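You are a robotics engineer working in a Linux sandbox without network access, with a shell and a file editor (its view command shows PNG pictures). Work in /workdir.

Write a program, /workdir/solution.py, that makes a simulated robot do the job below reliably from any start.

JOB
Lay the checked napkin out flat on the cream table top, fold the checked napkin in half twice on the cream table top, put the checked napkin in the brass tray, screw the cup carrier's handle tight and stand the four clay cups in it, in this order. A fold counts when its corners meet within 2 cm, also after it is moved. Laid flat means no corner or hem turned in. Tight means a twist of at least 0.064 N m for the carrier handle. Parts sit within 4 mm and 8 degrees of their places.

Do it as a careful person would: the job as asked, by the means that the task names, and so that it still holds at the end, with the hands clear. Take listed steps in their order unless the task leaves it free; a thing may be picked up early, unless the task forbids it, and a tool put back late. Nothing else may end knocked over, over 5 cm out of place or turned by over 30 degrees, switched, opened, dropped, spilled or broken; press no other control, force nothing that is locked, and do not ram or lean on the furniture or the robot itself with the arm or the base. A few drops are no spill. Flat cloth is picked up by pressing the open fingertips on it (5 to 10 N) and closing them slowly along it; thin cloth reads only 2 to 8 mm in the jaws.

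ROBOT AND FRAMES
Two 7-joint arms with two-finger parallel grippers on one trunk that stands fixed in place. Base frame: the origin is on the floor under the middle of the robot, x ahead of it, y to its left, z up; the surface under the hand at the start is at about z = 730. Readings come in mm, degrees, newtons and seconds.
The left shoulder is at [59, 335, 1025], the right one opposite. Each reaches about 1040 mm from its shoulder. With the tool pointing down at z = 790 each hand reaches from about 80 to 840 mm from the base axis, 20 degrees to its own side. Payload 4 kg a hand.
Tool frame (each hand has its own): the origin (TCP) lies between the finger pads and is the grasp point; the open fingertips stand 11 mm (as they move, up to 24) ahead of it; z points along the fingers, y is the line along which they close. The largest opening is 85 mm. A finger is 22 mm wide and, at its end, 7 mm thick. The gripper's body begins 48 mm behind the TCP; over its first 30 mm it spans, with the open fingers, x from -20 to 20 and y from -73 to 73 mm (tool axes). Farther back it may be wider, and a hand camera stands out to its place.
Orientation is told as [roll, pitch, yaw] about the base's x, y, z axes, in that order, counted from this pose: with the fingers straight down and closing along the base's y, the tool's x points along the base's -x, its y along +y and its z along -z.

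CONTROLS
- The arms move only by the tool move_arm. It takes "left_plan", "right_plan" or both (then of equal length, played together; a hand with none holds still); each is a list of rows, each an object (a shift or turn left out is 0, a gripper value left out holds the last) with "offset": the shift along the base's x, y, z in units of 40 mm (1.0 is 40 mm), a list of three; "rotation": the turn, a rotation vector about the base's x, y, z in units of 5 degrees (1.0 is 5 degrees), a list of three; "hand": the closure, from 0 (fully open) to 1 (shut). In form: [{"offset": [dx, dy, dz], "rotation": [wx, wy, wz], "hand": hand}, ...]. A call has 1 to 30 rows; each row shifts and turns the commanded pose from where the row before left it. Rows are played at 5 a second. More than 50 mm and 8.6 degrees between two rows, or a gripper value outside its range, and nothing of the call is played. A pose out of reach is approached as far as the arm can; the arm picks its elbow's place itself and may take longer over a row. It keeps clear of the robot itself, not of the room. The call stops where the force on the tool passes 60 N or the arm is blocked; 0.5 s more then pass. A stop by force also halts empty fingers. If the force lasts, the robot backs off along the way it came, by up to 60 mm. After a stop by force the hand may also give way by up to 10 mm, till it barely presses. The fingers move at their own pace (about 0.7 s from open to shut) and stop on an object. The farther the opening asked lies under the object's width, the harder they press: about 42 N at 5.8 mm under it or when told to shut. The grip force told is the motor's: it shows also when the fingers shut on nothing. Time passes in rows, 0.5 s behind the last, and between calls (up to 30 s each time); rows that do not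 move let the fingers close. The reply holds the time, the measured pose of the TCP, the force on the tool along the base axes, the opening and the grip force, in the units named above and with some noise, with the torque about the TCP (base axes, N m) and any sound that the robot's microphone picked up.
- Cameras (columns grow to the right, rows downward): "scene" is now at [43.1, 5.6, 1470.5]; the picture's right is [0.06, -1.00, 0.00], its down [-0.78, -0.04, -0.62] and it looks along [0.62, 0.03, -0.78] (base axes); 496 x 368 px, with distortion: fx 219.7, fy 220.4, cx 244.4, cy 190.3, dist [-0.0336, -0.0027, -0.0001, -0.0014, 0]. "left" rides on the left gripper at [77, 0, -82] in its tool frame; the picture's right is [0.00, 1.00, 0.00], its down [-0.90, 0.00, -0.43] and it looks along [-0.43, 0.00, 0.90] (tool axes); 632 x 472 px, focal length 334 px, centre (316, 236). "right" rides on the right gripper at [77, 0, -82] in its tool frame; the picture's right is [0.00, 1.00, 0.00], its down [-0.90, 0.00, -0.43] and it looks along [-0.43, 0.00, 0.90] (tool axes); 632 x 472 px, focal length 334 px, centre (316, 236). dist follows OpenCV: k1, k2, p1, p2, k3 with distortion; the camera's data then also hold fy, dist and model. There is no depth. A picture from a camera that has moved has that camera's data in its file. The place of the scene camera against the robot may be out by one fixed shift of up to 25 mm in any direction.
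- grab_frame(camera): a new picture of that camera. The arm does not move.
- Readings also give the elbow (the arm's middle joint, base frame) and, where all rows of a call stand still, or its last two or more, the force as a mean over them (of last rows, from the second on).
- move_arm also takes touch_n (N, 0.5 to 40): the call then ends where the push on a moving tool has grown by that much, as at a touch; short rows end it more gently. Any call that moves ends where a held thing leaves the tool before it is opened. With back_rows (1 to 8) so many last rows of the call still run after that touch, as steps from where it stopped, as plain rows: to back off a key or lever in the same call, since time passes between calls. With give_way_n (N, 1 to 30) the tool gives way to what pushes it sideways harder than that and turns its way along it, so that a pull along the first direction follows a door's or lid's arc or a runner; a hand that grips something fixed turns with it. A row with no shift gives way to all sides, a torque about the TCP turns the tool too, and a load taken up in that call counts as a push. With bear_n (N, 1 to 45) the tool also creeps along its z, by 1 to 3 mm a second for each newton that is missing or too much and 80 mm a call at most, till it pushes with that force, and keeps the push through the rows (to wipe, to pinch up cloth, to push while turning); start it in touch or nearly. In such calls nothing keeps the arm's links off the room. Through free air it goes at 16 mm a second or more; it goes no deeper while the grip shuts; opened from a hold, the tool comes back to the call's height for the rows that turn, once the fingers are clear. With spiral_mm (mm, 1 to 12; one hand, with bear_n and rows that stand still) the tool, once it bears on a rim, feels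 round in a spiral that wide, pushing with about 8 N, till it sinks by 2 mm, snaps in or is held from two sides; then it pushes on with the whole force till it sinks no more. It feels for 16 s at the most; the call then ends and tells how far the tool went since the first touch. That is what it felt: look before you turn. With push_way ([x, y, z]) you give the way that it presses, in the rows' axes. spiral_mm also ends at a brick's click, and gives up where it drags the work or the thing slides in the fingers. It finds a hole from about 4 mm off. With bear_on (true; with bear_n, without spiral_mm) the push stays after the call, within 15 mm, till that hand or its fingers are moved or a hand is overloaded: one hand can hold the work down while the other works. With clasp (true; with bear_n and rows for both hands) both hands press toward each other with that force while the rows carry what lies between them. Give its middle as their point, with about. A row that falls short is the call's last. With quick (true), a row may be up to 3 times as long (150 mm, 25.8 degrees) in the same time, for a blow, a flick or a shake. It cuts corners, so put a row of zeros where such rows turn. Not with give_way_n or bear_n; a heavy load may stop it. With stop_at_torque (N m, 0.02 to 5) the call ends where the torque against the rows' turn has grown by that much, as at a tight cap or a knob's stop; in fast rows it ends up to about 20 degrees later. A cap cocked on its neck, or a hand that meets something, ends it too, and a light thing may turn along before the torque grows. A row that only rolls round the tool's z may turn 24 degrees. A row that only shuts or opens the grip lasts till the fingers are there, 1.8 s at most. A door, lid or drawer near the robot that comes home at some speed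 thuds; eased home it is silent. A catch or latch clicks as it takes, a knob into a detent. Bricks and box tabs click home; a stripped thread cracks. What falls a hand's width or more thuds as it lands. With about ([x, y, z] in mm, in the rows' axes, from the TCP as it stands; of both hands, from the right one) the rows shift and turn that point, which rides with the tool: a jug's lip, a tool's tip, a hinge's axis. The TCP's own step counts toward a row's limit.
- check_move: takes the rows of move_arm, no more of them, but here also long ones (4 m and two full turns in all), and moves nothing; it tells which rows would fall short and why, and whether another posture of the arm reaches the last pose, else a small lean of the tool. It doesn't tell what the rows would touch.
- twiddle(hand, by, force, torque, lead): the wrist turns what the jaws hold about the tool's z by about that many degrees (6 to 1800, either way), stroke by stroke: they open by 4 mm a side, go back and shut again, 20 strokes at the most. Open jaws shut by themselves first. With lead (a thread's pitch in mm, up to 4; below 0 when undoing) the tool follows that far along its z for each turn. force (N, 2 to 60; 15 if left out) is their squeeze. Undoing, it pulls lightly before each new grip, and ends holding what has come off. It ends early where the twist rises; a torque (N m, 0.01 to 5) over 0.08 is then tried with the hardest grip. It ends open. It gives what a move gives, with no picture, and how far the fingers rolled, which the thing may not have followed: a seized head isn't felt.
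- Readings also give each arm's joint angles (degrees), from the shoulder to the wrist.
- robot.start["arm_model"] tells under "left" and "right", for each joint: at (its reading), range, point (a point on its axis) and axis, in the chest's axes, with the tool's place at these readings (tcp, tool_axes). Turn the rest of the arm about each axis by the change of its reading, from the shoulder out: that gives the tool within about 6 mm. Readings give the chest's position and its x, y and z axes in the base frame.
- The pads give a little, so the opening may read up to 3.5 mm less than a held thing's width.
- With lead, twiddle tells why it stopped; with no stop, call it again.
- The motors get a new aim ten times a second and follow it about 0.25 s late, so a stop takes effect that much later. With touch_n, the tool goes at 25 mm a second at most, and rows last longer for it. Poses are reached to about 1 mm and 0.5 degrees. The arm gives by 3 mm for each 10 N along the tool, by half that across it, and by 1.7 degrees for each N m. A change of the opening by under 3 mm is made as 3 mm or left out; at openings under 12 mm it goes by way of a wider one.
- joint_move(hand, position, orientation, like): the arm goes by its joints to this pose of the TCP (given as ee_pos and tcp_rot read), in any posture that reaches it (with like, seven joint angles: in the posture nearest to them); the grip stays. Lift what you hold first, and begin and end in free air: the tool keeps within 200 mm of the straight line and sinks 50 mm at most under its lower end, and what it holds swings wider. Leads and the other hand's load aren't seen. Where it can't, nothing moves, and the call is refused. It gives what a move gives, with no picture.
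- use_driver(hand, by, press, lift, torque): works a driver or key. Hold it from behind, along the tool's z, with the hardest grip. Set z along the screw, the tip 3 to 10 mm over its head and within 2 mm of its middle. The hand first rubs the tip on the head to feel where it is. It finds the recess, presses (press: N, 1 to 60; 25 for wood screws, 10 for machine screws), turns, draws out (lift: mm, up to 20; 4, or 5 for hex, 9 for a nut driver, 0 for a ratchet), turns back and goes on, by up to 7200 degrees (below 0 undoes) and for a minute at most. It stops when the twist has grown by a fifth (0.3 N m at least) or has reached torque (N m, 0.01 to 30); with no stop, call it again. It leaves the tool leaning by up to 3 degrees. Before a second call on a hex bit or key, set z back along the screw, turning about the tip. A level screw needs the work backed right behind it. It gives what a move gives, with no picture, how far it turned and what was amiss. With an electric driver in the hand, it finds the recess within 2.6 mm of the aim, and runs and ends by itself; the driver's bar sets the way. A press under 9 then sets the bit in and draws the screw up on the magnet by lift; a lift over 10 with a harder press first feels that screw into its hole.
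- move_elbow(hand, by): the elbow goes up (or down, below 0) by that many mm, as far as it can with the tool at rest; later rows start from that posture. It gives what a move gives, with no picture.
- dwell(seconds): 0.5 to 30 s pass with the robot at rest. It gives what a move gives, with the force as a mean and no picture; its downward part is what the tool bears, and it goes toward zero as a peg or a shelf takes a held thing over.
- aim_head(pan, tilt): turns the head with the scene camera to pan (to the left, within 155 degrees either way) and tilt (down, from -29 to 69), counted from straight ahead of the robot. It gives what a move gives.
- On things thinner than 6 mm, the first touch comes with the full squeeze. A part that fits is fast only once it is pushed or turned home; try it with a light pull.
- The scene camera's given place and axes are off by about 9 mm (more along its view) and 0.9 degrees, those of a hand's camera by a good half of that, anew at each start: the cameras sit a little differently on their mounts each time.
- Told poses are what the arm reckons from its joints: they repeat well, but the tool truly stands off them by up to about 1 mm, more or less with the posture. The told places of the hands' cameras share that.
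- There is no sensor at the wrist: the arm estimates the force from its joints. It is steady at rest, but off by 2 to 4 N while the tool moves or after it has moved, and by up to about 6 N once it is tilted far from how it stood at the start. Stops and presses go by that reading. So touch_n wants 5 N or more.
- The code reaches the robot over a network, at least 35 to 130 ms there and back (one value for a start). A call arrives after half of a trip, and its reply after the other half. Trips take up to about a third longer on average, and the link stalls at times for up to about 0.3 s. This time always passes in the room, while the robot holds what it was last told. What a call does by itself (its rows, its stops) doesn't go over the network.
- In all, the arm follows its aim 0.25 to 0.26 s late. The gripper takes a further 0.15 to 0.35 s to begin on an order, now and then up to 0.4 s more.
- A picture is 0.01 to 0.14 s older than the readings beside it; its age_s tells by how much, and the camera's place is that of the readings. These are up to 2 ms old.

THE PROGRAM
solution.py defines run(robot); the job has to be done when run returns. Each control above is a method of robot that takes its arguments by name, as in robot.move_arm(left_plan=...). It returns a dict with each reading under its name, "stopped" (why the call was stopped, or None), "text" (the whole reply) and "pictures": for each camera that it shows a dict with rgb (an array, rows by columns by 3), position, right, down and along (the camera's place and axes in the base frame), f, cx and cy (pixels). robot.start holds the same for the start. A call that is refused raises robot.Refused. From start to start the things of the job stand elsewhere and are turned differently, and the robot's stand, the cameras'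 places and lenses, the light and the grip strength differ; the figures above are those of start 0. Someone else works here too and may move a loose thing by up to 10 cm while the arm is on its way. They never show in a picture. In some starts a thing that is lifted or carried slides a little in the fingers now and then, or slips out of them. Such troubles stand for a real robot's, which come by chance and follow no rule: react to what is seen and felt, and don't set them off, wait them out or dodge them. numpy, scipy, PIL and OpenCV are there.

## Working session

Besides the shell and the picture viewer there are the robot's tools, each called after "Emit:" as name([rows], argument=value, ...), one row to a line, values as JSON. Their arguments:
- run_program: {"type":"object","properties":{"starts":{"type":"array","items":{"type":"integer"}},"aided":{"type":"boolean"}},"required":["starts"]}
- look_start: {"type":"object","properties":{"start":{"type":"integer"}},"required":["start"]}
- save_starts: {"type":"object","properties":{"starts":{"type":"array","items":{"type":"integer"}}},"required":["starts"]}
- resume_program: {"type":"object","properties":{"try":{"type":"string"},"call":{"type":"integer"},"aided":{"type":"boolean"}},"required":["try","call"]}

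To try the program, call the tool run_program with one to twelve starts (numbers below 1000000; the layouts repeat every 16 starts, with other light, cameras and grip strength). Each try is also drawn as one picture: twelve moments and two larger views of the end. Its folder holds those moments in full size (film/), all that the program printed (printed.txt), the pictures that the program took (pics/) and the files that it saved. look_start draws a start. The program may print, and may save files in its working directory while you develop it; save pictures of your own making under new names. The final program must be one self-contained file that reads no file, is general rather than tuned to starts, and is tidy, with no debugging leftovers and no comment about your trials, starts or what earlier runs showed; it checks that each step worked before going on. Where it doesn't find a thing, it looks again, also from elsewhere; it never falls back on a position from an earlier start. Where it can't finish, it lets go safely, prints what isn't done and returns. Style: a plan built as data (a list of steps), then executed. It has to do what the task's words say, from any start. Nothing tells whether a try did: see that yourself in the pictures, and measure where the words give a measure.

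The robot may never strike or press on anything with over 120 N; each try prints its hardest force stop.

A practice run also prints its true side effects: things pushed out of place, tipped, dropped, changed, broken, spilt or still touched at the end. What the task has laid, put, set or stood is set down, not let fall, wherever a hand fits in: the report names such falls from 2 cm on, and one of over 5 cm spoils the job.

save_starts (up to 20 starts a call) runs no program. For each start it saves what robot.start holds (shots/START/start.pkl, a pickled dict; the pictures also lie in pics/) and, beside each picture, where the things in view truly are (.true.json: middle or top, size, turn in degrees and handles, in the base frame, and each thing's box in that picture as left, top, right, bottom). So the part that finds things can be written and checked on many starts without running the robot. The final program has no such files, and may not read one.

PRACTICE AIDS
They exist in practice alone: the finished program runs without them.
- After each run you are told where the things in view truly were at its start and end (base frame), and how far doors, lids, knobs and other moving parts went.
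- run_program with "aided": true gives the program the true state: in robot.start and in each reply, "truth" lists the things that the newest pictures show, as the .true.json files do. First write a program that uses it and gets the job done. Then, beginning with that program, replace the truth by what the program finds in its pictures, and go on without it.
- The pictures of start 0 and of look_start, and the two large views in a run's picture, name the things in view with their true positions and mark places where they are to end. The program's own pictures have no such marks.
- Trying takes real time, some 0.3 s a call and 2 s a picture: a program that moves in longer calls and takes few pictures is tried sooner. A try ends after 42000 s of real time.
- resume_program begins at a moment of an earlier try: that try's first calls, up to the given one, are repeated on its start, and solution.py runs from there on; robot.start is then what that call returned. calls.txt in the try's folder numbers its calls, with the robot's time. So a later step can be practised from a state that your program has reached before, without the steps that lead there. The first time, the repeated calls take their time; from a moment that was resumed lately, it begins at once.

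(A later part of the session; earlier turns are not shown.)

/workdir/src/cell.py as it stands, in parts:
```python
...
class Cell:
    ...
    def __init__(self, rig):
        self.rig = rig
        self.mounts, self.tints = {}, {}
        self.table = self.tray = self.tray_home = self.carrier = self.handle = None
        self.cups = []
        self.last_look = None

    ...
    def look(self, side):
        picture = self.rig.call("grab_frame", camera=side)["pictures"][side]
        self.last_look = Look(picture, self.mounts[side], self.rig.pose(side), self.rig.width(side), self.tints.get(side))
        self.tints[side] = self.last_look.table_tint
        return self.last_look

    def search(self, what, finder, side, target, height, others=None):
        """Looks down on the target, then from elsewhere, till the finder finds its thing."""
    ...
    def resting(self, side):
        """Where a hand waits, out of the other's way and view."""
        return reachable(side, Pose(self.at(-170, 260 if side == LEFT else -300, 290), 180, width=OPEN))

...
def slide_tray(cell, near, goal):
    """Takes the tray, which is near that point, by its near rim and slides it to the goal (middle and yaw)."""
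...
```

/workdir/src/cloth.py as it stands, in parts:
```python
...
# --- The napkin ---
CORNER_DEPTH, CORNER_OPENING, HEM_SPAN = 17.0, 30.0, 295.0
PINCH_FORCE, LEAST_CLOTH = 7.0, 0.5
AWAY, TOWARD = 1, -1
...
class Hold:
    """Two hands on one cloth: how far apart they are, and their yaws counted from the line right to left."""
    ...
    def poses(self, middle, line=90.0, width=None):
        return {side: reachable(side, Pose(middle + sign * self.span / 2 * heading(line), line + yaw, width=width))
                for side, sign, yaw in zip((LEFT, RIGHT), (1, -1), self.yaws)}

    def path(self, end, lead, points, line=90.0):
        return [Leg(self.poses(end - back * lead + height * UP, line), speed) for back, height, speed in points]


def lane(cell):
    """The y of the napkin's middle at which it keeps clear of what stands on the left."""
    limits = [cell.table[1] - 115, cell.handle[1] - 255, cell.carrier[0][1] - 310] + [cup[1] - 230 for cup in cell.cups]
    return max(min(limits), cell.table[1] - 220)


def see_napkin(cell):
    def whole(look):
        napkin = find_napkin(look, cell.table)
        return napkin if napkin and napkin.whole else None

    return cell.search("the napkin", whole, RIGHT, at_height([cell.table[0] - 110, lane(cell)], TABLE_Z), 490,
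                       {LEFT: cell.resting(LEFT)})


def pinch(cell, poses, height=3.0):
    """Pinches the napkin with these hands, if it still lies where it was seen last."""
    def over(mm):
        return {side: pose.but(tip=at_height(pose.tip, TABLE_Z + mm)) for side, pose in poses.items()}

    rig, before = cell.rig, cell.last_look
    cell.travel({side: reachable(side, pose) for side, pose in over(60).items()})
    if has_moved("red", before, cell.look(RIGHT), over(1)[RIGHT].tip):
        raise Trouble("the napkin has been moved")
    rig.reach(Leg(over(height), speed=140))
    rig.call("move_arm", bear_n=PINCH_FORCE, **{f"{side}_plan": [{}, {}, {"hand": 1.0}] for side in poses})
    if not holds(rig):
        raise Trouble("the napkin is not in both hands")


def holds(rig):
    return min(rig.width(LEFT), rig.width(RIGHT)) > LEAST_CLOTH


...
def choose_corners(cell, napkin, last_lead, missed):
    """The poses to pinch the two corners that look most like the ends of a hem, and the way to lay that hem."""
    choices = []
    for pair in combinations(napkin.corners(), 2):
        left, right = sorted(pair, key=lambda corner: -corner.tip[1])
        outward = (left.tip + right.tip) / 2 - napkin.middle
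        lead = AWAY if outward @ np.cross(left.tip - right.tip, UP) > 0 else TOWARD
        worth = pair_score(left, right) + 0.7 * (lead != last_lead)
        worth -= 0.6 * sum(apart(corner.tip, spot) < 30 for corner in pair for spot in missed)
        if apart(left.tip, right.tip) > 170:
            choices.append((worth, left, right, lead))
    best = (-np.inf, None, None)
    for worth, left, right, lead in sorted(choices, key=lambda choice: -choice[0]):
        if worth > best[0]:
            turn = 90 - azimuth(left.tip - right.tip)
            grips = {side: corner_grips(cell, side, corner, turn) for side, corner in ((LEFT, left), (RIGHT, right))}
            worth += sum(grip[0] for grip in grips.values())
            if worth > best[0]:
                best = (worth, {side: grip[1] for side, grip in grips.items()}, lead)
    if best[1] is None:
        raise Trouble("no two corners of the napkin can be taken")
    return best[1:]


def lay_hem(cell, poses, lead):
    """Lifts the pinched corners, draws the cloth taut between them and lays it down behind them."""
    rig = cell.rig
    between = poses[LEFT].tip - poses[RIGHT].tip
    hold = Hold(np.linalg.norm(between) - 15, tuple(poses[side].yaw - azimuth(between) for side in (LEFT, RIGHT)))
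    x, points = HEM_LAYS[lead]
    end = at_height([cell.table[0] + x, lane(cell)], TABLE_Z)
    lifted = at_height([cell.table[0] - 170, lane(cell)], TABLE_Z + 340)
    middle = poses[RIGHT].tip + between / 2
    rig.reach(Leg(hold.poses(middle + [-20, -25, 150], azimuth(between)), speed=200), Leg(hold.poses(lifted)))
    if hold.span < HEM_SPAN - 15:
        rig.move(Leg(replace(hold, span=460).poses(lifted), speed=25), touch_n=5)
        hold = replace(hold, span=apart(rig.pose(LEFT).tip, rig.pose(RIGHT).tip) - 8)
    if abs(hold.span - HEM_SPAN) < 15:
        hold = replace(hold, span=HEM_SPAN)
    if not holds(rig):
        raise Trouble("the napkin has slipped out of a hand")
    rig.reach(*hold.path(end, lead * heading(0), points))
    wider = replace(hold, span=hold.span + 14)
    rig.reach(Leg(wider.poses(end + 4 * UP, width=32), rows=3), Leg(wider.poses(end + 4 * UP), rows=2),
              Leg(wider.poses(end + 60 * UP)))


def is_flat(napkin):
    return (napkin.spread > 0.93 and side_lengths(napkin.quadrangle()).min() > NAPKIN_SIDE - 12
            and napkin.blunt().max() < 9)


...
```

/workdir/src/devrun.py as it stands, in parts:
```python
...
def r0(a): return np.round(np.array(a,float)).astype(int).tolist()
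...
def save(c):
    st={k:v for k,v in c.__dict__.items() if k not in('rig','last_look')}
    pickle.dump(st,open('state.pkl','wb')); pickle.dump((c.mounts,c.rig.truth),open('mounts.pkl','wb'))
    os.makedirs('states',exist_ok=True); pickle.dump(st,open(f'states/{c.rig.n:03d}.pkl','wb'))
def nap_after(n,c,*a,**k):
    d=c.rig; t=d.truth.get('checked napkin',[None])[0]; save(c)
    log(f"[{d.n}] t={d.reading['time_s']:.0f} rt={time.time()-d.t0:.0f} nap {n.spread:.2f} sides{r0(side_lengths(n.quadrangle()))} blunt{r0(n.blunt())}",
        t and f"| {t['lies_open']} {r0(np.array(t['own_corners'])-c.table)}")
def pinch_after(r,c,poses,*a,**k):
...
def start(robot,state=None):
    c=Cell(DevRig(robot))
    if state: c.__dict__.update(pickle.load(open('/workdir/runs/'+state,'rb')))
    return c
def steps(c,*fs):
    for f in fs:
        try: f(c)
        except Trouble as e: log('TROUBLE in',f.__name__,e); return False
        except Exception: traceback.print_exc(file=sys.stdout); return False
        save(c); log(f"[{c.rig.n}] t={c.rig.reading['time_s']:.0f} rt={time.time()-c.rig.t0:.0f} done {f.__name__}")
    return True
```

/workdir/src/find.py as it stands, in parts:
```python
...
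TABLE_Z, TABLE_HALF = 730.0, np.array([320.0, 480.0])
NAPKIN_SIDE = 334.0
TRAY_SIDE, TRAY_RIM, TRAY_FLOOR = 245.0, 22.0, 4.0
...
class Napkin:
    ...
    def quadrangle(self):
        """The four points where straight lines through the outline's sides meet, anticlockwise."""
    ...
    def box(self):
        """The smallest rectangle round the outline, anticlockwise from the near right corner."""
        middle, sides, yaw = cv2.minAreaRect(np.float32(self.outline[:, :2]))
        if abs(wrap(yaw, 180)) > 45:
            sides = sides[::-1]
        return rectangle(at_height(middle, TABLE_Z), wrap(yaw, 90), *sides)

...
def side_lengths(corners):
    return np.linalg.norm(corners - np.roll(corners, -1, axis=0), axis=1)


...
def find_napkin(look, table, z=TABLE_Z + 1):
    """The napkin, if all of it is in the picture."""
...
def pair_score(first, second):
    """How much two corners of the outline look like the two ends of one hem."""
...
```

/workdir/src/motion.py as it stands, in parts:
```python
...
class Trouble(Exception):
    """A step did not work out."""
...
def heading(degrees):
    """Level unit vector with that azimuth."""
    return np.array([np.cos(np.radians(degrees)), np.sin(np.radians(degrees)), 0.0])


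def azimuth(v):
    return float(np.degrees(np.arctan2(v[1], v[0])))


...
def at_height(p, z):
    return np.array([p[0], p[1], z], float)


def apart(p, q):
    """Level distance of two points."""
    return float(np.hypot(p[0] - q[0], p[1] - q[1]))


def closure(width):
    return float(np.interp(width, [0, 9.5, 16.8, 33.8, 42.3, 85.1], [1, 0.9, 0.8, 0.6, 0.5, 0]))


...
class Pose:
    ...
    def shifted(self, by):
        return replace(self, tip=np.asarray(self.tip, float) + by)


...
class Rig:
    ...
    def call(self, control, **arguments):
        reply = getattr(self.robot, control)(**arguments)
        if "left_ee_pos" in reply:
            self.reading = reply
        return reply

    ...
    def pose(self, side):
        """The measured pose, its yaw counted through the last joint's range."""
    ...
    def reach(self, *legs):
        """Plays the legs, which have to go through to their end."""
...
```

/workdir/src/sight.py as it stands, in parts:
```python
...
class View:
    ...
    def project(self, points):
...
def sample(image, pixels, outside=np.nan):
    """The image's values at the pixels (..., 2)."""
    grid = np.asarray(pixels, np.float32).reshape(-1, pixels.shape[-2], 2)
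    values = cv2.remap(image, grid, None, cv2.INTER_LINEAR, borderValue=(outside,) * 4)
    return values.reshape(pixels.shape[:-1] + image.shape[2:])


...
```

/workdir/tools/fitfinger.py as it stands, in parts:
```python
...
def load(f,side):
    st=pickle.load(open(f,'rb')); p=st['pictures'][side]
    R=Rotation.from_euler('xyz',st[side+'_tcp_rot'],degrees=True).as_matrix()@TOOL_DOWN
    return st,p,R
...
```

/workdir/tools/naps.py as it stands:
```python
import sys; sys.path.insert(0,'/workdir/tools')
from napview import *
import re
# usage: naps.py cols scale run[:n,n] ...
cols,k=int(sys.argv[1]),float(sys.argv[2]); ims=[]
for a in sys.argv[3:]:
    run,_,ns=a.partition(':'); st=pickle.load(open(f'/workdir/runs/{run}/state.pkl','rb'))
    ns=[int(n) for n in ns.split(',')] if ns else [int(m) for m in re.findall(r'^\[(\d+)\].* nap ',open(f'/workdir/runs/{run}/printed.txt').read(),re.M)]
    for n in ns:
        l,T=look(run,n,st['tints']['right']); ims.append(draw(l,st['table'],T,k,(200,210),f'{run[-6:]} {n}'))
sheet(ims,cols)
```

View /workdir/viz/a.png

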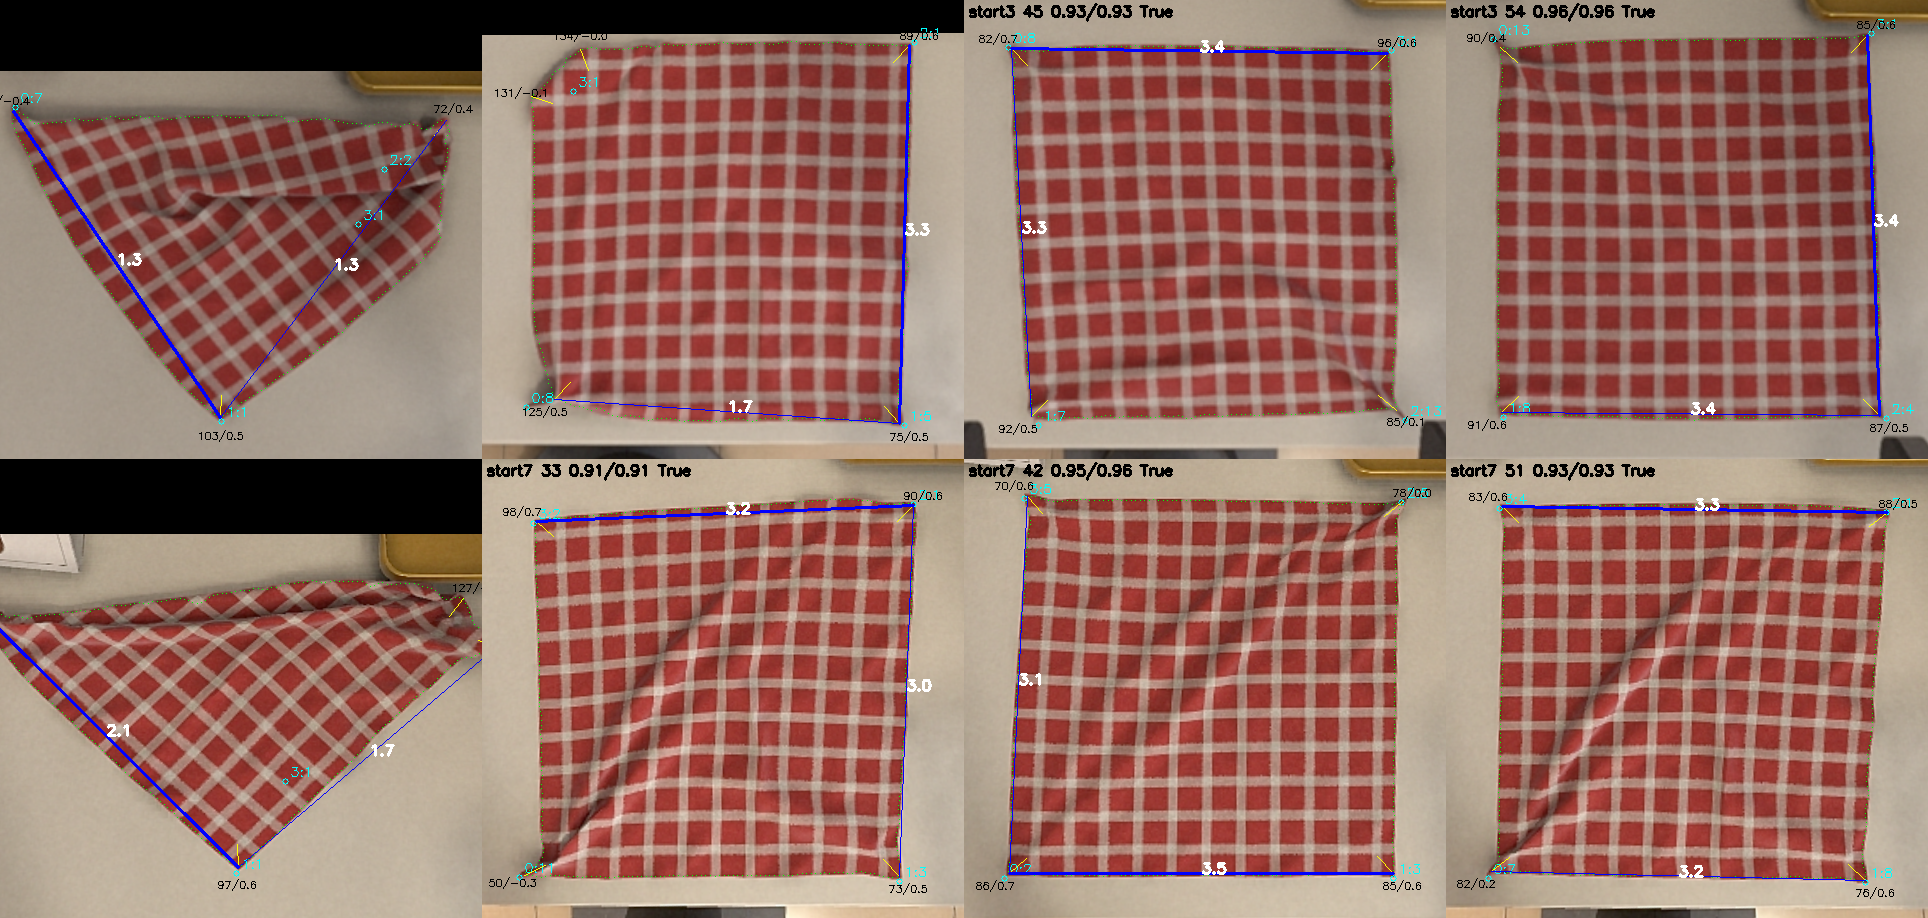

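```bash
cd /workdir
python3 - <<'E'
s=open('src/cloth.py').read()
s=s.replace("CORNER_DEPTH, CORNER_OPENING, HEM_SPAN = 17.0, 30.0, 295.0","CORNER_DEPTH, CORNER_OPENING, HEM_SPAN, WIDEST_SPAN = 17.0, 30.0, 295.0, 335.0")
s=s.replace("replace(hold, span=460)","replace(hold, span=WIDEST_SPAN)")
s=s.replace('''[{}, {}, {"hand": 1.0}] for''','''[{}, {}, {"hand": 1.0}, {}] for''')
s=s.replace('''        worth = pair_score(left, right) + 0.7 * (lead != last_lead)
''','''        worth = pair_score(left, right) + (0.7 * (lead != last_lead) if napkin.spread < 0.85 else 0.5 * (lead == AWAY))
''')
s=s.replace('''    wider = replace(hold, span=hold.span + 14)
    rig.reach(Leg(wider.poses(end + 4 * UP, width=32), rows=3), Leg(wider.poses(end + 4 * UP), rows=2),
              Leg(wider.poses(end + 60 * UP)))
''','''    rig.call("move_arm", bear_n=SMOOTH_FORCE, **{
        f"{side}_plan": [{}, {}, {"offset": [0, sign * 7 / 40, 0], "hand": closure(CORNER_OPENING)}, {}, {}]
        for side, sign in ((LEFT, 1), (RIGHT, -1))})
    rig.reach(Leg({side: rig.pose(side).shifted(50 * UP) for side in (LEFT, RIGHT)}))
''')
s=s.replace("PINCH_FORCE, LEAST_CLOTH = 7.0, 0.5","PINCH_FORCE, SMOOTH_FORCE, LEAST_CLOTH = 7.0, 4.0, 0.5")
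s=s.replace('''napkin.spread > 0.93 and side_lengths(napkin.quadrangle()).min() > NAPKIN_SIDE - 12''','''napkin.spread > 0.935 and side_lengths(napkin.quadrangle()).min() > NAPKIN_SIDE - 17''')
s=s.replace('''def see_napkin(cell):
    def whole(look):
        napkin = find_napkin(look, cell.table)
        return napkin if napkin and napkin.whole else None

    return cell.search("the napkin", whole, RIGHT, at_height([cell.table[0] - 110, lane(cell)], TABLE_Z), 490,
                       {LEFT: cell.resting(LEFT)})
''','''def see_napkin(cell, near=None, height=490):
    """Finds the napkin, at first looking from that high over the point or over the napkin's lane."""
    def whole(look):
        napkin = find_napkin(look, cell.table, near[2] + 2)
        return napkin if napkin and napkin.whole else None

    near = at_height([cell.table[0] - 100, lane(cell)], TABLE_Z) if near is None else near
    cell.napkin = cell.search("the napkin", whole, RIGHT, near, height, {LEFT: cell.resting(LEFT)})
    return cell.napkin
''')
s+='''

def drape(cell, hold, end, lead, line, hang, drag, nudge):
    """Lifts the pinched line of the cloth till both sides hang, and lays it at the end with them trailing."""
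    rig = cell.rig
    left, right = rig.pose(LEFT).tip, rig.pose(RIGHT).tip
    rig.reach(Leg(hold.poses(at_height((left + right) / 2, TABLE_Z + 160), azimuth(left - right)), speed=200))
    if not holds(rig):
        raise Trouble("the napkin has slipped out of a hand")
    points = [(hang + drag, hang + 30, 240), (hang + drag, hang, 100), (0.75 * hang, 0.72 * hang, 200), (45, 30, 200), (0, 7, 110)]
    rig.reach(*hold.path(end, lead, points, line), Leg(hold.poses(end + 7 * UP, line, 22), rows=2),
              Leg(hold.poses(end + 7 * UP, line), rows=2), *hold.path(end, lead, [(-nudge, 8, 50), (-nudge - 3, 60, 240)], line))


def pinch_across(cell, share, inset, yaws, opening, height=3.0):
    """Pinches the left and right edges of the napkin at that share of their length from the near end."""
    near_right, far_right, far_left, near_left = cell.napkin.quadrangle()
    left, right = near_left + share * (far_left - near_left), near_right + share * (far_right - near_right)
    hold = Hold(apart(left, right) - 2 * inset, yaws)
    pinch(cell, hold.poses((left + right) / 2, azimuth(left - right), opening), height)
    return hold


def check_fold(napkin, length, width):
    sides = side_lengths(napkin.box())[:2]
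    if np.abs(sides - [length, width]).max() > 20:
        raise Trouble(f"the folded napkin measures {sides[0]:.0f} by {sides[1]:.0f} mm")


def fold_first(cell):
    """Lifts the middle line, turns it to point ahead and lays the doubled napkin toward the left."""
    hold = pinch_across(cell, 0.5, 9, (180, 180), 32)
    end = at_height([cell.table[0] - 123, lane(cell) + 105], TABLE_Z)
    drape(cell, hold, end, heading(90), 0, 165, 70, 18)
    check_fold(see_napkin(cell, end - [0, 83, 0]), NAPKIN_SIDE, NAPKIN_SIDE / 2)


def fold_second(cell):
    """Lifts the strip's middle and lays it down away from the robot."""
    hold = pinch_across(cell, 0.5, 12, (180, 0), 38)
    end = at_height([cell.table[0] - 60, lane(cell) + 70], TABLE_Z)
    drape(cell, hold, end, heading(0), 90, 165, 70, 18)
    check_fold(see_napkin(cell, end - [83, 0, 0], 340), NAPKIN_SIDE / 2, NAPKIN_SIDE / 2)


def fetch_tray(cell):
    """Draws the tray up to where both hands reach over it."""
    slide_tray(cell, cell.tray[0], lambda tray: (at_height([630, lane(cell) - 165], TABLE_Z), 0.0))


def put_in_tray(cell):
    """Carries the folded napkin by its crease."""
    see_napkin(cell, cell.napkin.middle, 340)
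    hold = pinch_across(cell, 0.87, 12, (180, 0), 36, 6)
    middle, yaw = cell.tray
    drape(cell, hold, middle + 75 * heading(yaw) + TRAY_FLOOR * UP, heading(yaw), yaw + 90, 155, 90, 10)
    check_fold(see_napkin(cell, middle + TRAY_FLOOR * UP, 340), NAPKIN_SIDE / 2, NAPKIN_SIDE / 2)
'''
open('src/cloth.py','w').write(s)
s=open('src/cell.py').read()
s=s.replace("self.carrier = self.handle = None","self.carrier = self.handle = self.napkin = None")
open('src/cell.py','w').write(s)
s=open('src/devrun.py').read()
s=s.replace("if k not in('rig','last_look')}","if k not in('rig',)}").replace("""pickle.dump(st,open('state.pkl','wb'));""","""pickle.dump({k:v for k,v in st.items() if k not in('last_look','napkin')},open('state.pkl','wb'));""")
s=s.replace("""os.makedirs('states',exist_ok=True); pickle.dump(st,open(f'states/{c.rig.n:03d}.pkl','wb'))""","""os.makedirs('states',exist_ok=True); pickle.dump({k:v for k,v in st.items() if k not in('last_look','napkin')},open(f'states/{c.rig.n:03d}.pkl','wb'))""")
s=s.replace('''        t and f"| {t['lies_open']} {r0(np.array(t['own_corners'])-c.table)}")''','''        f"box{r0(side_lengths(n.box())[:2])}",t and f"| {t['lies_open']} {r0(np.array(t['own_corners'])-c.table)} gaps{sorted(r0([np.linalg.norm(np.subtract(a,b)) for a,b in combinations(t['own_corners'],2)]))}")''')
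open('src/devrun.py','w').write(s)
E
cat > solution.py <<'E'
import sys; sys.path.insert(0,'/workdir/src')
from devrun import *
def run(robot):
    c=start(robot)
    def lay_flat(c): cloth.lay_flat(c,4)
    steps(c,calibrate,survey,park_tray,lay_flat,fold_first,fold_second,fetch_tray,put_in_tray,return_tray)
E
python3 -c "
import sys; sys.path.insert(0,'src'); import devrun"; df -h /workdir | tail -1
```

```text
/dev/vda        252G  2.0G   80G   3% /
```

Emit:
run_program(starts=[0,4], aided=true)

```text
start 0: the program ran to its end; ended at 70 s after 32 calls; force stops 0; side effects: none; picture: runs/027_start0/film.png
truly, at the start (base frame, mm): checked napkin middle [735.0, -14.0, 744.0], its own corners [[762.0, 96.0, 731.0], [695.0, 4.0, 730.0], [736.0, -142.0, 731.0], [808.0, 0.0, 731.0]], 18% lying open; cream table top top [720.0, 10.0, 730.0], turned -90.0 degrees; tea tray top [664.0, -310.0, 734.0], turned -96.0 degrees; cup carrier middle [507.0, 379.0, 753.0], turned -86.0 degrees; clay tea cup middle [649.0, 368.0, 762.0], turned -130.0 degrees; clay tea cup middle [615.0, 230.0, 762.0], turned 62.0 degrees; clay tea cup middle [718.0, 152.0, 762.0], turned 53.0 degrees; clay tea cup middle [741.0, 395.0, 762.0], turned -174.0 degrees; carrier handle middle [739.0, 289.0, 793.0], turned -99.0 degrees; brass tray middle [664.0, -310.0, 741.0], turned -96.0 degrees
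truly, at the end (base frame, mm): checked napkin middle [735.0, -14.0, 744.0], its own corners [[762.0, 96.0, 731.0], [695.0, 4.0, 730.0], [736.0, -142.0, 731.0], [808.0, 0.0, 731.0]], 18% lying open; cream table top top [720.0, 10.0, 730.0], turned -90.0 degrees; tea tray top [901.0, -336.0, 734.0], turned -90.0 degrees; cup carrier middle [507.0, 379.0, 753.0], turned -86.0 degrees; clay tea cup middle [649.0, 368.0, 762.0], turned -130.0 degrees; clay tea cup middle [615.0, 230.0, 762.0], turned 62.0 degrees; clay tea cup middle [718.0, 152.0, 762.0], turned 53.0 degrees; clay tea cup middle [741.0, 395.0, 762.0], turned -174.0 degrees; carrier handle middle [739.0, 289.0, 793.0], turned -99.0 degrees; carrier leaflet middle [921.0, 254.0, 863.0], turned -89.0 degrees
truly, parts that move: microwave turntable turns from 0 (shut) to 90 (open) degrees: 0 at the start, 0 to 0 on the way, 0 at the end; microwave door turns from 0 (shut) to 100 (open) degrees: 0 at the start, 0 to 0 on the way, 0 at the end
[0] t=0 rt=1 done calibrate
[8] t=23 rt=51 done survey
[14] t=34 rt=81 done park_tray
[16] t=38 rt=91 nap 0.17 sides[106,188,100,230] blunt[25,2,15,6] box[117,230] | 0.18 [[44,86,1],[-23,-6,0],[18,-152,1],[90,-10,1]] gaps[106,113,114,152,159,239]
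  SHORT by 133 
   pinch l[31,69] y229 l24 w29.4 f0 r[67,-119] y149 l10 w30.4 f0
Taking the napkin again: the left hand fell short of [749.0, 79.0, 790.0].
[20] t=46 rt=113 nap 0.17 sides[105,189,101,230] blunt[26,2,16,7] box[117,229] | 0.18 [[44,86,1],[-23,-6,0],[18,-152,1],[90,-10,1]] gaps[106,113,114,152,159,239]
  SHORT by 133 
   pinch l[31,69] y230 l24 w30.1 f0 r[66,-120] y148 l10 w30.1 f0
Taking the napkin again: the left hand fell short of [749.0, 79.0, 790.0].
[24] t=54 rt=133 nap 0.17 sides[105,188,100,230] blunt[25,2,15,6] box[117,230] | 0.18 [[44,86,1],[-23,-6,0],[18,-152,1],[90,-10,1]] gaps[106,113,114,152,159,239]
  SHORT by 134 
   pinch l[30,70] y230 l24 w30.1 f0 r[66,-120] y150 l10 w30.7 f0
Taking the napkin again: the left hand fell short of [748.0, 80.0, 790.0].
[28] t=63 rt=154 nap 0.17 sides[108,189,98,231] blunt[27,1,16,4] box[117,229] | 0.18 [[44,86,1],[-23,-6,0],[18,-152,1],[90,-10,1]] gaps[106,113,114,152,159,239]
  SHORT by 133 
   pinch l[30,69] y230 l24 w30.7 f0 r[66,-120] y149 l10 w30.1 f0
Taking the napkin again: the left hand fell short of [748.0, 79.0, 790.0].
[32] t=70 rt=172 nap 0.17 sides[108,189,99,230] blunt[26,2,16,4] box[117,229] | 0.18 [[44,86,1],[-23,-6,0],[18,-152,1],[90,-10,1]] gaps[106,113,114,152,159,239]
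TROUBLE in lay_flat the napkin does not lie flat

start 4: the program ran to its end; ended at 212 s after 86 calls; force stops 0; side effects: none; picture: runs/027_start4/film.png
truly, at the start (base frame, mm): checked napkin middle [550.0, -5.0, 747.0], its own corners [[629.0, 82.0, 731.0], [522.0, 27.0, 731.0], [497.0, -113.0, 731.0], [602.0, -39.0, 743.0]], 17% lying open; cream table top top [620.0, 10.0, 730.0], turned -90.0 degrees; tea tray top [518.0, -329.0, 734.0], turned -90.0 degrees; cup carrier middle [406.0, 249.0, 753.0], turned -96.0 degrees; clay tea cup middle [560.0, 427.0, 762.0], turned -86.0 degrees; clay tea cup middle [587.0, 197.0, 762.0], turned 124.0 degrees; clay tea cup middle [575.0, 323.0, 762.0], turned -77.0 degrees; clay tea cup middle [669.0, 392.0, 762.0], turned 106.0 degrees; carrier handle middle [683.0, 272.0, 793.0], turned -74.0 degrees; brass tray middle [518.0, -329.0, 741.0], turned -90.0 degrees; carrier leaflet middle [819.0, 250.0, 863.0], turned -90.0 degrees
truly, at the end (base frame, mm): checked napkin middle [541.0, -327.0, 738.0], its own corners [[468.0, -422.0, 735.0], [465.0, -408.0, 738.0], [455.0, -398.0, 738.0], [466.0, -413.0, 740.0]], 25% lying open; cream table top top [620.0, 10.0, 730.0], turned -90.0 degrees; tea tray top [517.0, -328.0, 734.0], turned -90.0 degrees; cup carrier middle [406.0, 249.0, 753.0], turned -96.0 degrees; clay tea cup middle [560.0, 427.0, 762.0], turned -86.0 degrees; clay tea cup middle [587.0, 197.0, 762.0], turned 124.0 degrees; clay tea cup middle [575.0, 323.0, 762.0], turned -77.0 degrees; clay tea cup middle [669.0, 392.0, 762.0], turned 106.0 degrees; carrier handle middle [683.0, 272.0, 793.0], turned -74.0 degrees; brass tray middle [517.0, -328.0, 741.0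], turned -90.0 degrees; carrier leaflet middle [819.0, 250.0, 863.0], turned -90.0 degrees
truly, parts that move: microwave turntable turns from 0 (shut) to 90 (open) degrees: 0 at the start, 0 to 0 on the way, 0 at the end; microwave door turns from 0 (shut) to 100 (open) degrees: 0 at the start, 0 to 0 on the way, 0 at the end
[0] t=0 rt=1 done calibrate
[8] t=21 rt=49 done survey
[14] t=32 rt=80 done park_tray
[16] t=36 rt=89 nap 0.16 sides[84,210,102,202] blunt[18,2,11,9] box[107,219] | 0.17 [[10,71,1],[-97,16,1],[-122,-124,1],[-17,-50,13]] gaps[104,120,125,129,142,235]
   pinch l[-9,63] y203 l0 w2.0 f31 r[-62,-111] y131 l0 w2.0 f6
   laid 1 span 326
[27] t=64 rt=417 nap 0.41 sides[122,433,215,258] blunt[17,35,17,0] box[193,405] | 0.43 [[54,66,6],[-149,-37,1],[-17,-343,1],[-23,-173,0]] gaps[170,185,228,251,333,415]
   pinch l[-131,-45] y156 l0 w2.4 f3 r[-11,-321] y253 l0 w2.0 f31
  SHORT by 7 
   laid -1 span 296
[37] t=88 rt=570 nap 0.94 sides[315,329,329,322] blunt[1,5,3,4] box[329,329] | 0.95 [[32,63,9],[-300,43,2],[-291,-285,11],[34,-269,1]] gaps[326,328,332,333,457,475]
   pinch l[18,49] y228 l0 w2.9 f5 r[20,-254] y135 l12 w1.5 f31
  SHORT by 7 
   laid 1 span 295
[47] t=114 rt=707 nap 0.96 sides[325,326,325,334] blunt[3,8,2,3] box[328,334] | 0.97 [[52,44,9],[-280,39,2],[-275,-299,6],[48,-285,1]] gaps[323,329,332,338,461,474]
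[47] t=114 rt=707 done lay_flat
   pinch l[-116,31] y271 l0 w6.4 f30 r[-110,-280] y271 l0 w6.4 f31
[56] t=134 rt=781 nap 0.49 sides[337,161,331,166] blunt[10,1,2,2] box[340,169] | 0.51 [[49,-163,12],[44,-155,6],[-295,-153,1],[-285,-165,3]] gaps[11,16,329,334,339,344]
[56] t=134 rt=781 done fold_first
   pinch l[-122,-12] y270 l0 w2.4 f12 r[-123,-151] y90 l0 w2.9 f12
  SHORT by 7 
[64] t=157 rt=918 nap 0.26 sides[175,172,169,174] blunt[11,1,8,2] box[176,177] | 0.27 [[-203,-133,1],[-208,-118,4],[-221,-111,4],[-210,-125,7]] gaps[8,12,15,16,18,29]
[64] t=157 rt=918 done fold_second
[70] t=170 rt=935 done fetch_tray
[72] t=174 rt=941 nap 0.26 sides[175,173,167,174] blunt[12,1,8,2] box[176,177] | 0.27 [[-203,-133,1],[-208,-118,4],[-221,-111,4],[-210,-125,7]] gaps[8,12,15,16,18,29]
   pinch l[-67,32] y270 l0 w3.3 f31 r[-67,-117] y90 l0 w5.9 f5
[80] t=202 rt=1119 nap 0.24 sides[154,173,157,177] blunt[12,1,6,1] box[159,181] | 0.25 [[-39,-376,5],[-42,-361,8],[-52,-351,8],[-41,-366,10]] gaps[5,11,14,16,19,28]
[80] t=202 rt=1119 done put_in_tray
[86] t=212 rt=1155 done return_tray
```

```bash
cd /workdir; sed -n 17,19p runs/027_start0/calls.txt | cut -c1-400; python3 tools/naps.py 3 1.5 027_start4:27,37,47,56,64,80
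```

```text
17 40.9 s move_arm
18 43.6 s move_arm
19 46.1 s move_arm
```

View /workdir/viz/a.png

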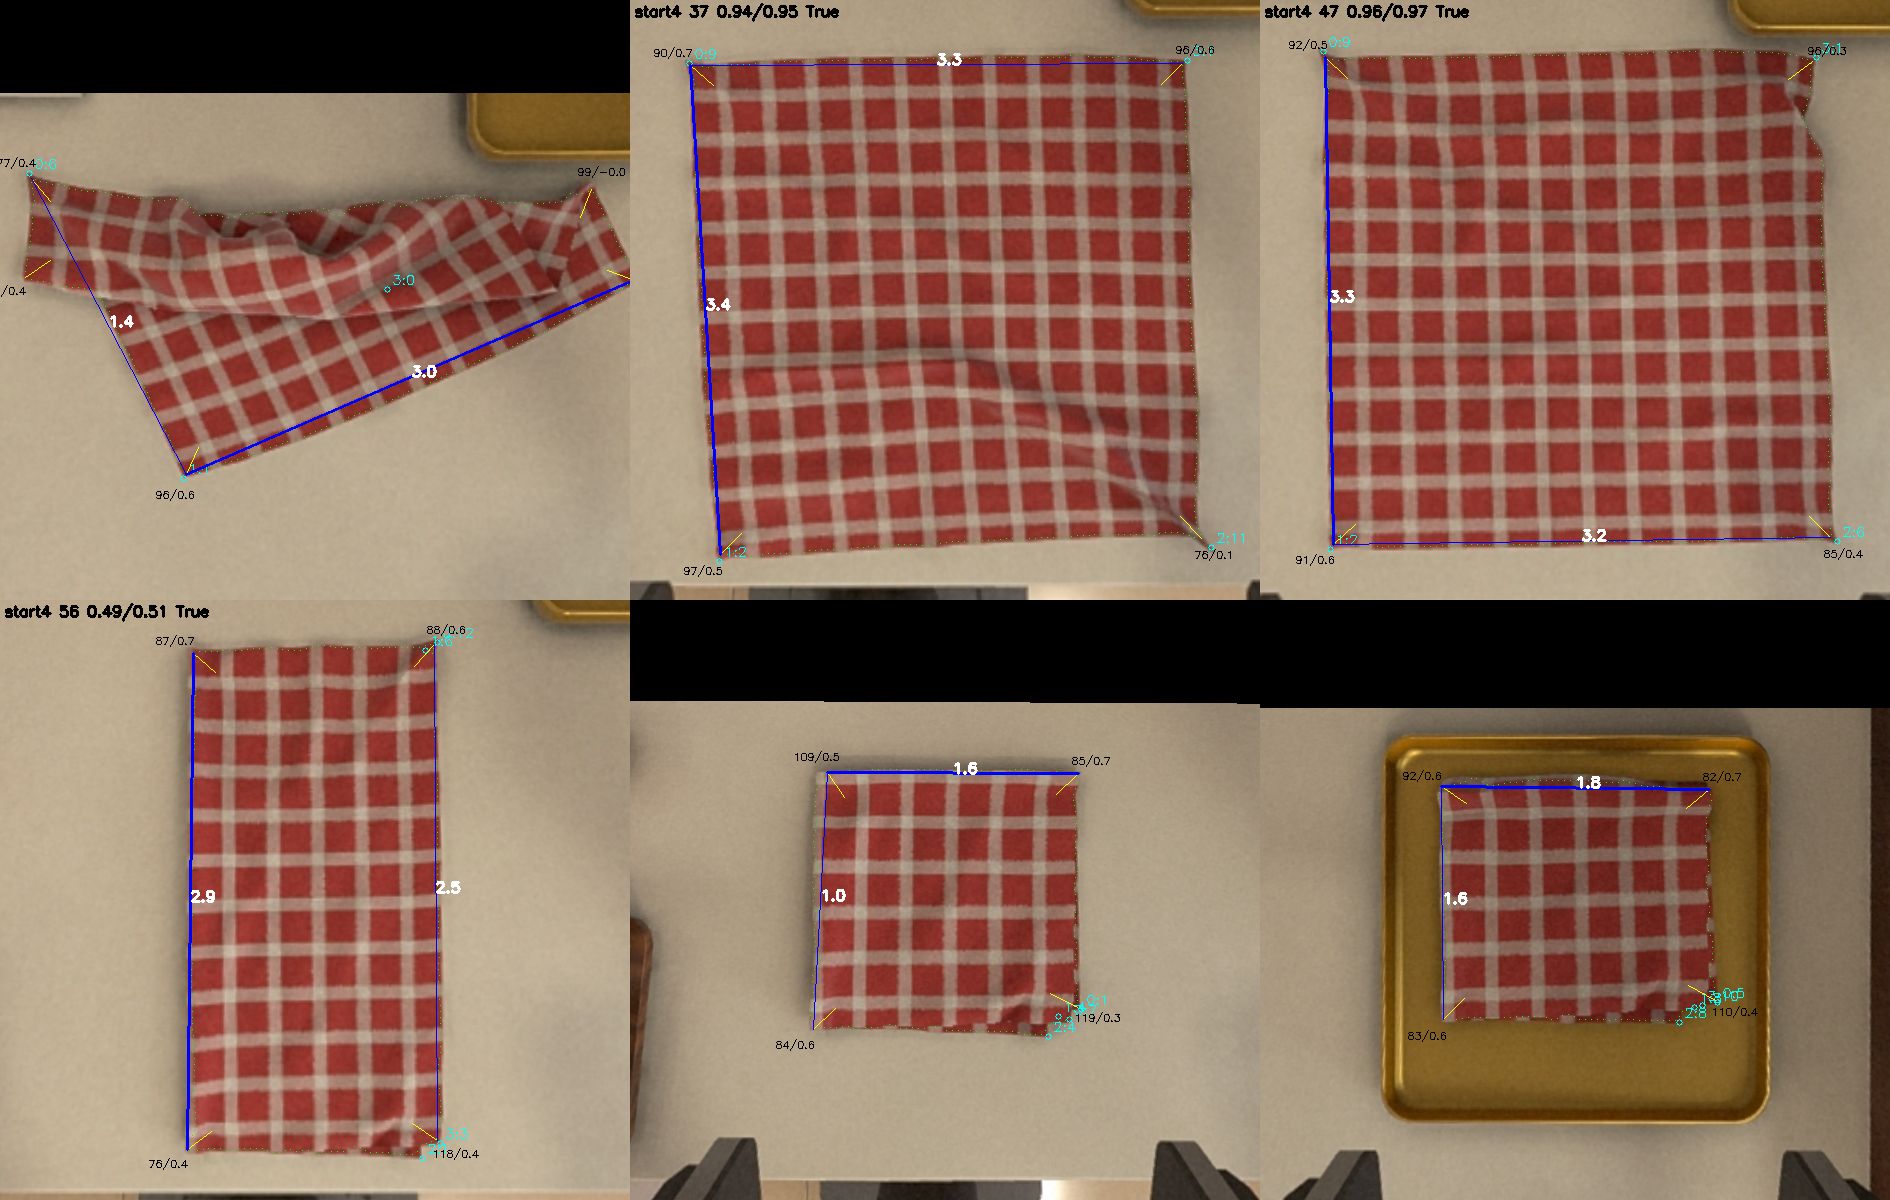

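```bash
cd /workdir; cat > /tmp/t.py <<'E'
import sys; sys.path.insert(0,'/workdir/tools')
from napview import *
from scipy.signal import find_peaks
for run,n in(('027_start4',47),('027_start4',37),('026_start3',54),('026_start7',42),('027_start4',56)):
    st=pickle.load(open(f'runs/{run}/state.pkl','rb')); l,T=look(run,n,st['tints']['right']); nap=find_napkin(l,st['table']); q=nap.quadrangle()
    print(run,n,side_lengths(q).round())
    for name,(a,b,c,d) in(('x',q[[0,1,3,2]]),('y',q[[0,3,1,2]])):
        for lo,hi in((.03,.12),(.45,.55),(.88,.97)):
            t=np.linspace(lo,hi,30)[:,None,None]; s0=a+t*(c-a); s1=b+t*(d-b); L=np.linalg.norm(s1-s0,axis=-1).mean()
            u=np.arange(-15,L+15,.5); P=s0+(u/L)[:,None]*(s1-s0)+[0,0,1]
            pr=sample(l.red,l.project(P),0).mean(0); pk,_=find_peaks(-gaussian_filter1d(pr,3),prominence=.2)
            half=.5*np.percentile(pr,80); e=u[pr>half]
            print('  ',name,round(L),'edges',e[0],e[-1]-round(L,0),'first',u[pk[0]]-e[0],'last',e[-1]-u[pk[-1]],len(pk),np.diff(u[pk]).tolist())
E
python3 /tmp/t.py
```

```text
027_start4 47 [326. 326. 326. 335.]
   x 326 edges 0.5 -1.5 first 12.5 last 18.0 11 [29.0, 29.5, 29.0, 30.0, 30.0, 30.0, 29.5, 30.0, 29.5, 27.0]
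   x 326 edges -0.5 0.0 first 14.0 last 21.5 11 [29.0, 29.0, 30.0, 29.0, 29.5, 29.5, 29.0, 29.0, 30.0, 27.0]
   x 326 edges 0.0 0.0 first 13.5 last 18.5 11 [29.5, 29.5, 30.0, 29.5, 30.0, 29.5, 30.0, 29.5, 28.5, 28.0]
   y 334 edges 2.0 -0.5 first 13.0 last 22.0 11 [28.5, 29.5, 30.0, 29.5, 30.0, 30.0, 29.5, 30.0, 29.5, 30.0]
   y 330 edges -0.5 1.0 first 14.0 last 22.5 11 [29.0, 29.5, 29.5, 30.0, 29.5, 29.5, 29.5, 29.5, 29.5, 29.5]
   y 327 edges 3.0 -1.5 first 12.0 last 20.0 11 [26.0, 29.5, 29.5, 30.0, 29.5, 30.0, 29.5, 29.0, 29.5, 28.0]
027_start4 37 [316. 329. 329. 322.]
   x 317 edges -2.0 -1.5 first 30.5 last 22.5 10 [29.5, 28.5, 29.0, 30.0, 30.0, 29.0, 30.0, 29.5, 29.0]
   x 323 edges 0.0 0.0 first 14.0 last 22.0 11 [29.0, 29.5, 28.0, 25.5, 29.0, 29.5, 28.5, 29.5, 29.5, 29.0]
   x 328 edges -0.5 -1.5 first 12.5 last 20.5 11 [28.5, 29.5, 30.0, 28.5, 30.0, 29.5, 30.0, 29.5, 29.0, 29.5]
   y 323 edges 1.0 -2.5 first 14.0 last 21.5 11 [20.5, 26.5, 29.5, 29.5, 29.5, 29.5, 30.0, 30.0, 29.5, 29.5]
   y 326 edges 0.5 1.0 first 13.5 last 22.0 11 [28.0, 28.5, 28.5, 29.0, 29.0, 29.5, 29.5, 29.0, 29.5, 30.5]
   y 329 edges 0.0 -1.0 first 13.5 last 21.0 11 [28.5, 28.5, 29.5, 29.5, 29.5, 30.0, 29.5, 29.5, 29.5, 29.5]
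026_start3 54 [332. 320. 324. 335.]
   x 331 edges 2.0 0.5 first 13.0 last 21.5 11 [29.5, 29.5, 29.5, 30.0, 30.0, 29.5, 30.0, 29.0, 29.0, 29.0]
   x 328 edges -1.0 0.5 first 14.0 last 22.5 11 [29.0, 29.5, 29.5, 30.0, 29.5, 28.5, 28.5, 30.0, 30.0, 28.5]
   x 324 edges 1.5 -3.0 first 12.5 last 15.0 11 [27.5, 30.0, 29.5, 30.0, 30.0, 30.0, 30.0, 30.0, 29.0, 26.0]
   y 334 edges 2.0 -0.5 first 13.0 last 20.5 11 [29.5, 29.5, 30.0, 30.0, 29.5, 30.5, 29.5, 30.0, 29.5, 30.0]
   y 327 edges -1.0 1.0 first 14.0 last 21.5 11 [29.5, 29.5, 29.0, 29.5, 29.0, 29.5, 29.0, 29.5, 29.5, 29.5]
   y 321 edges 0.5 -2.0 first 13.0 last 15.0 11 [28.0, 29.5, 29.5, 29.5, 29.5, 29.5, 29.5, 29.5, 29.5, 26.5]
026_start7 42 [322. 319. 328. 336.]
   x 323 edges 0.5 -1.0 first 21.0 last 12.0 11 [30.0, 29.5, 30.0, 29.5, 30.0, 30.0, 29.0, 30.0, 28.5, 22.0]
   x 325 edges -0.5 0.5 first 22.5 last 14.0 11 [29.5, 29.5, 29.5, 28.5, 28.5, 28.5, 29.0, 28.0, 29.0, 29.5]
   x 327 edges 0.5 0.0 first 21.0 last 11.5 11 [30.0, 29.5, 30.0, 29.5, 30.0, 30.0, 29.5, 29.5, 29.0, 27.0]
   y 335 edges 0.0 -1.5 first 14.0 last 22.5 11 [29.0, 30.0, 29.5, 30.0, 30.0, 29.5, 30.0, 30.0, 29.5, 29.5]
   y 328 edges -0.5 1.0 first 14.5 last 23.0 11 [29.5, 29.5, 30.0, 29.5, 28.5, 28.0, 29.0, 29.5, 29.0, 29.5]
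   y 321 edges 0.0 -1.0 first 13.5 last 20.5 11 [24.0, 28.0, 28.0, 29.5, 29.5, 29.0, 30.0, 29.5, 29.5, 29.0]
027_start4 56 [338. 161. 331. 166.]
   x 338 edges 5.5 0.0 first 14.5 last 20.0 11 [29.0, 29.0, 30.0, 30.0, 30.0, 30.0, 30.0, 30.0, 29.5, 30.5]
   x 335 edges -1.0 1.0 first 16.5 last 23.0 11 [30.0, 30.0, 29.5, 29.5, 30.0, 29.5, 30.0, 29.5, 29.5, 30.0]
   x 332 edges -0.5 -0.5 first 13.5 last 21.5 11 [27.5, 29.5, 30.5, 30.5, 30.5, 30.5, 30.0, 29.5, 30.0, 28.5]
   y 166 edges 0.5 -1.5 first 21.0 last 24.5 5 [29.0, 29.5, 30.0, 30.0]
   y 164 edges -0.5 1.0 first 21.5 last 25.5 5 [29.0, 30.0, 29.5, 30.0]
   y 162 edges 0.0 -1.0 first 21.5 last 23.0 5 [28.5, 29.5, 29.0, 29.5]
```

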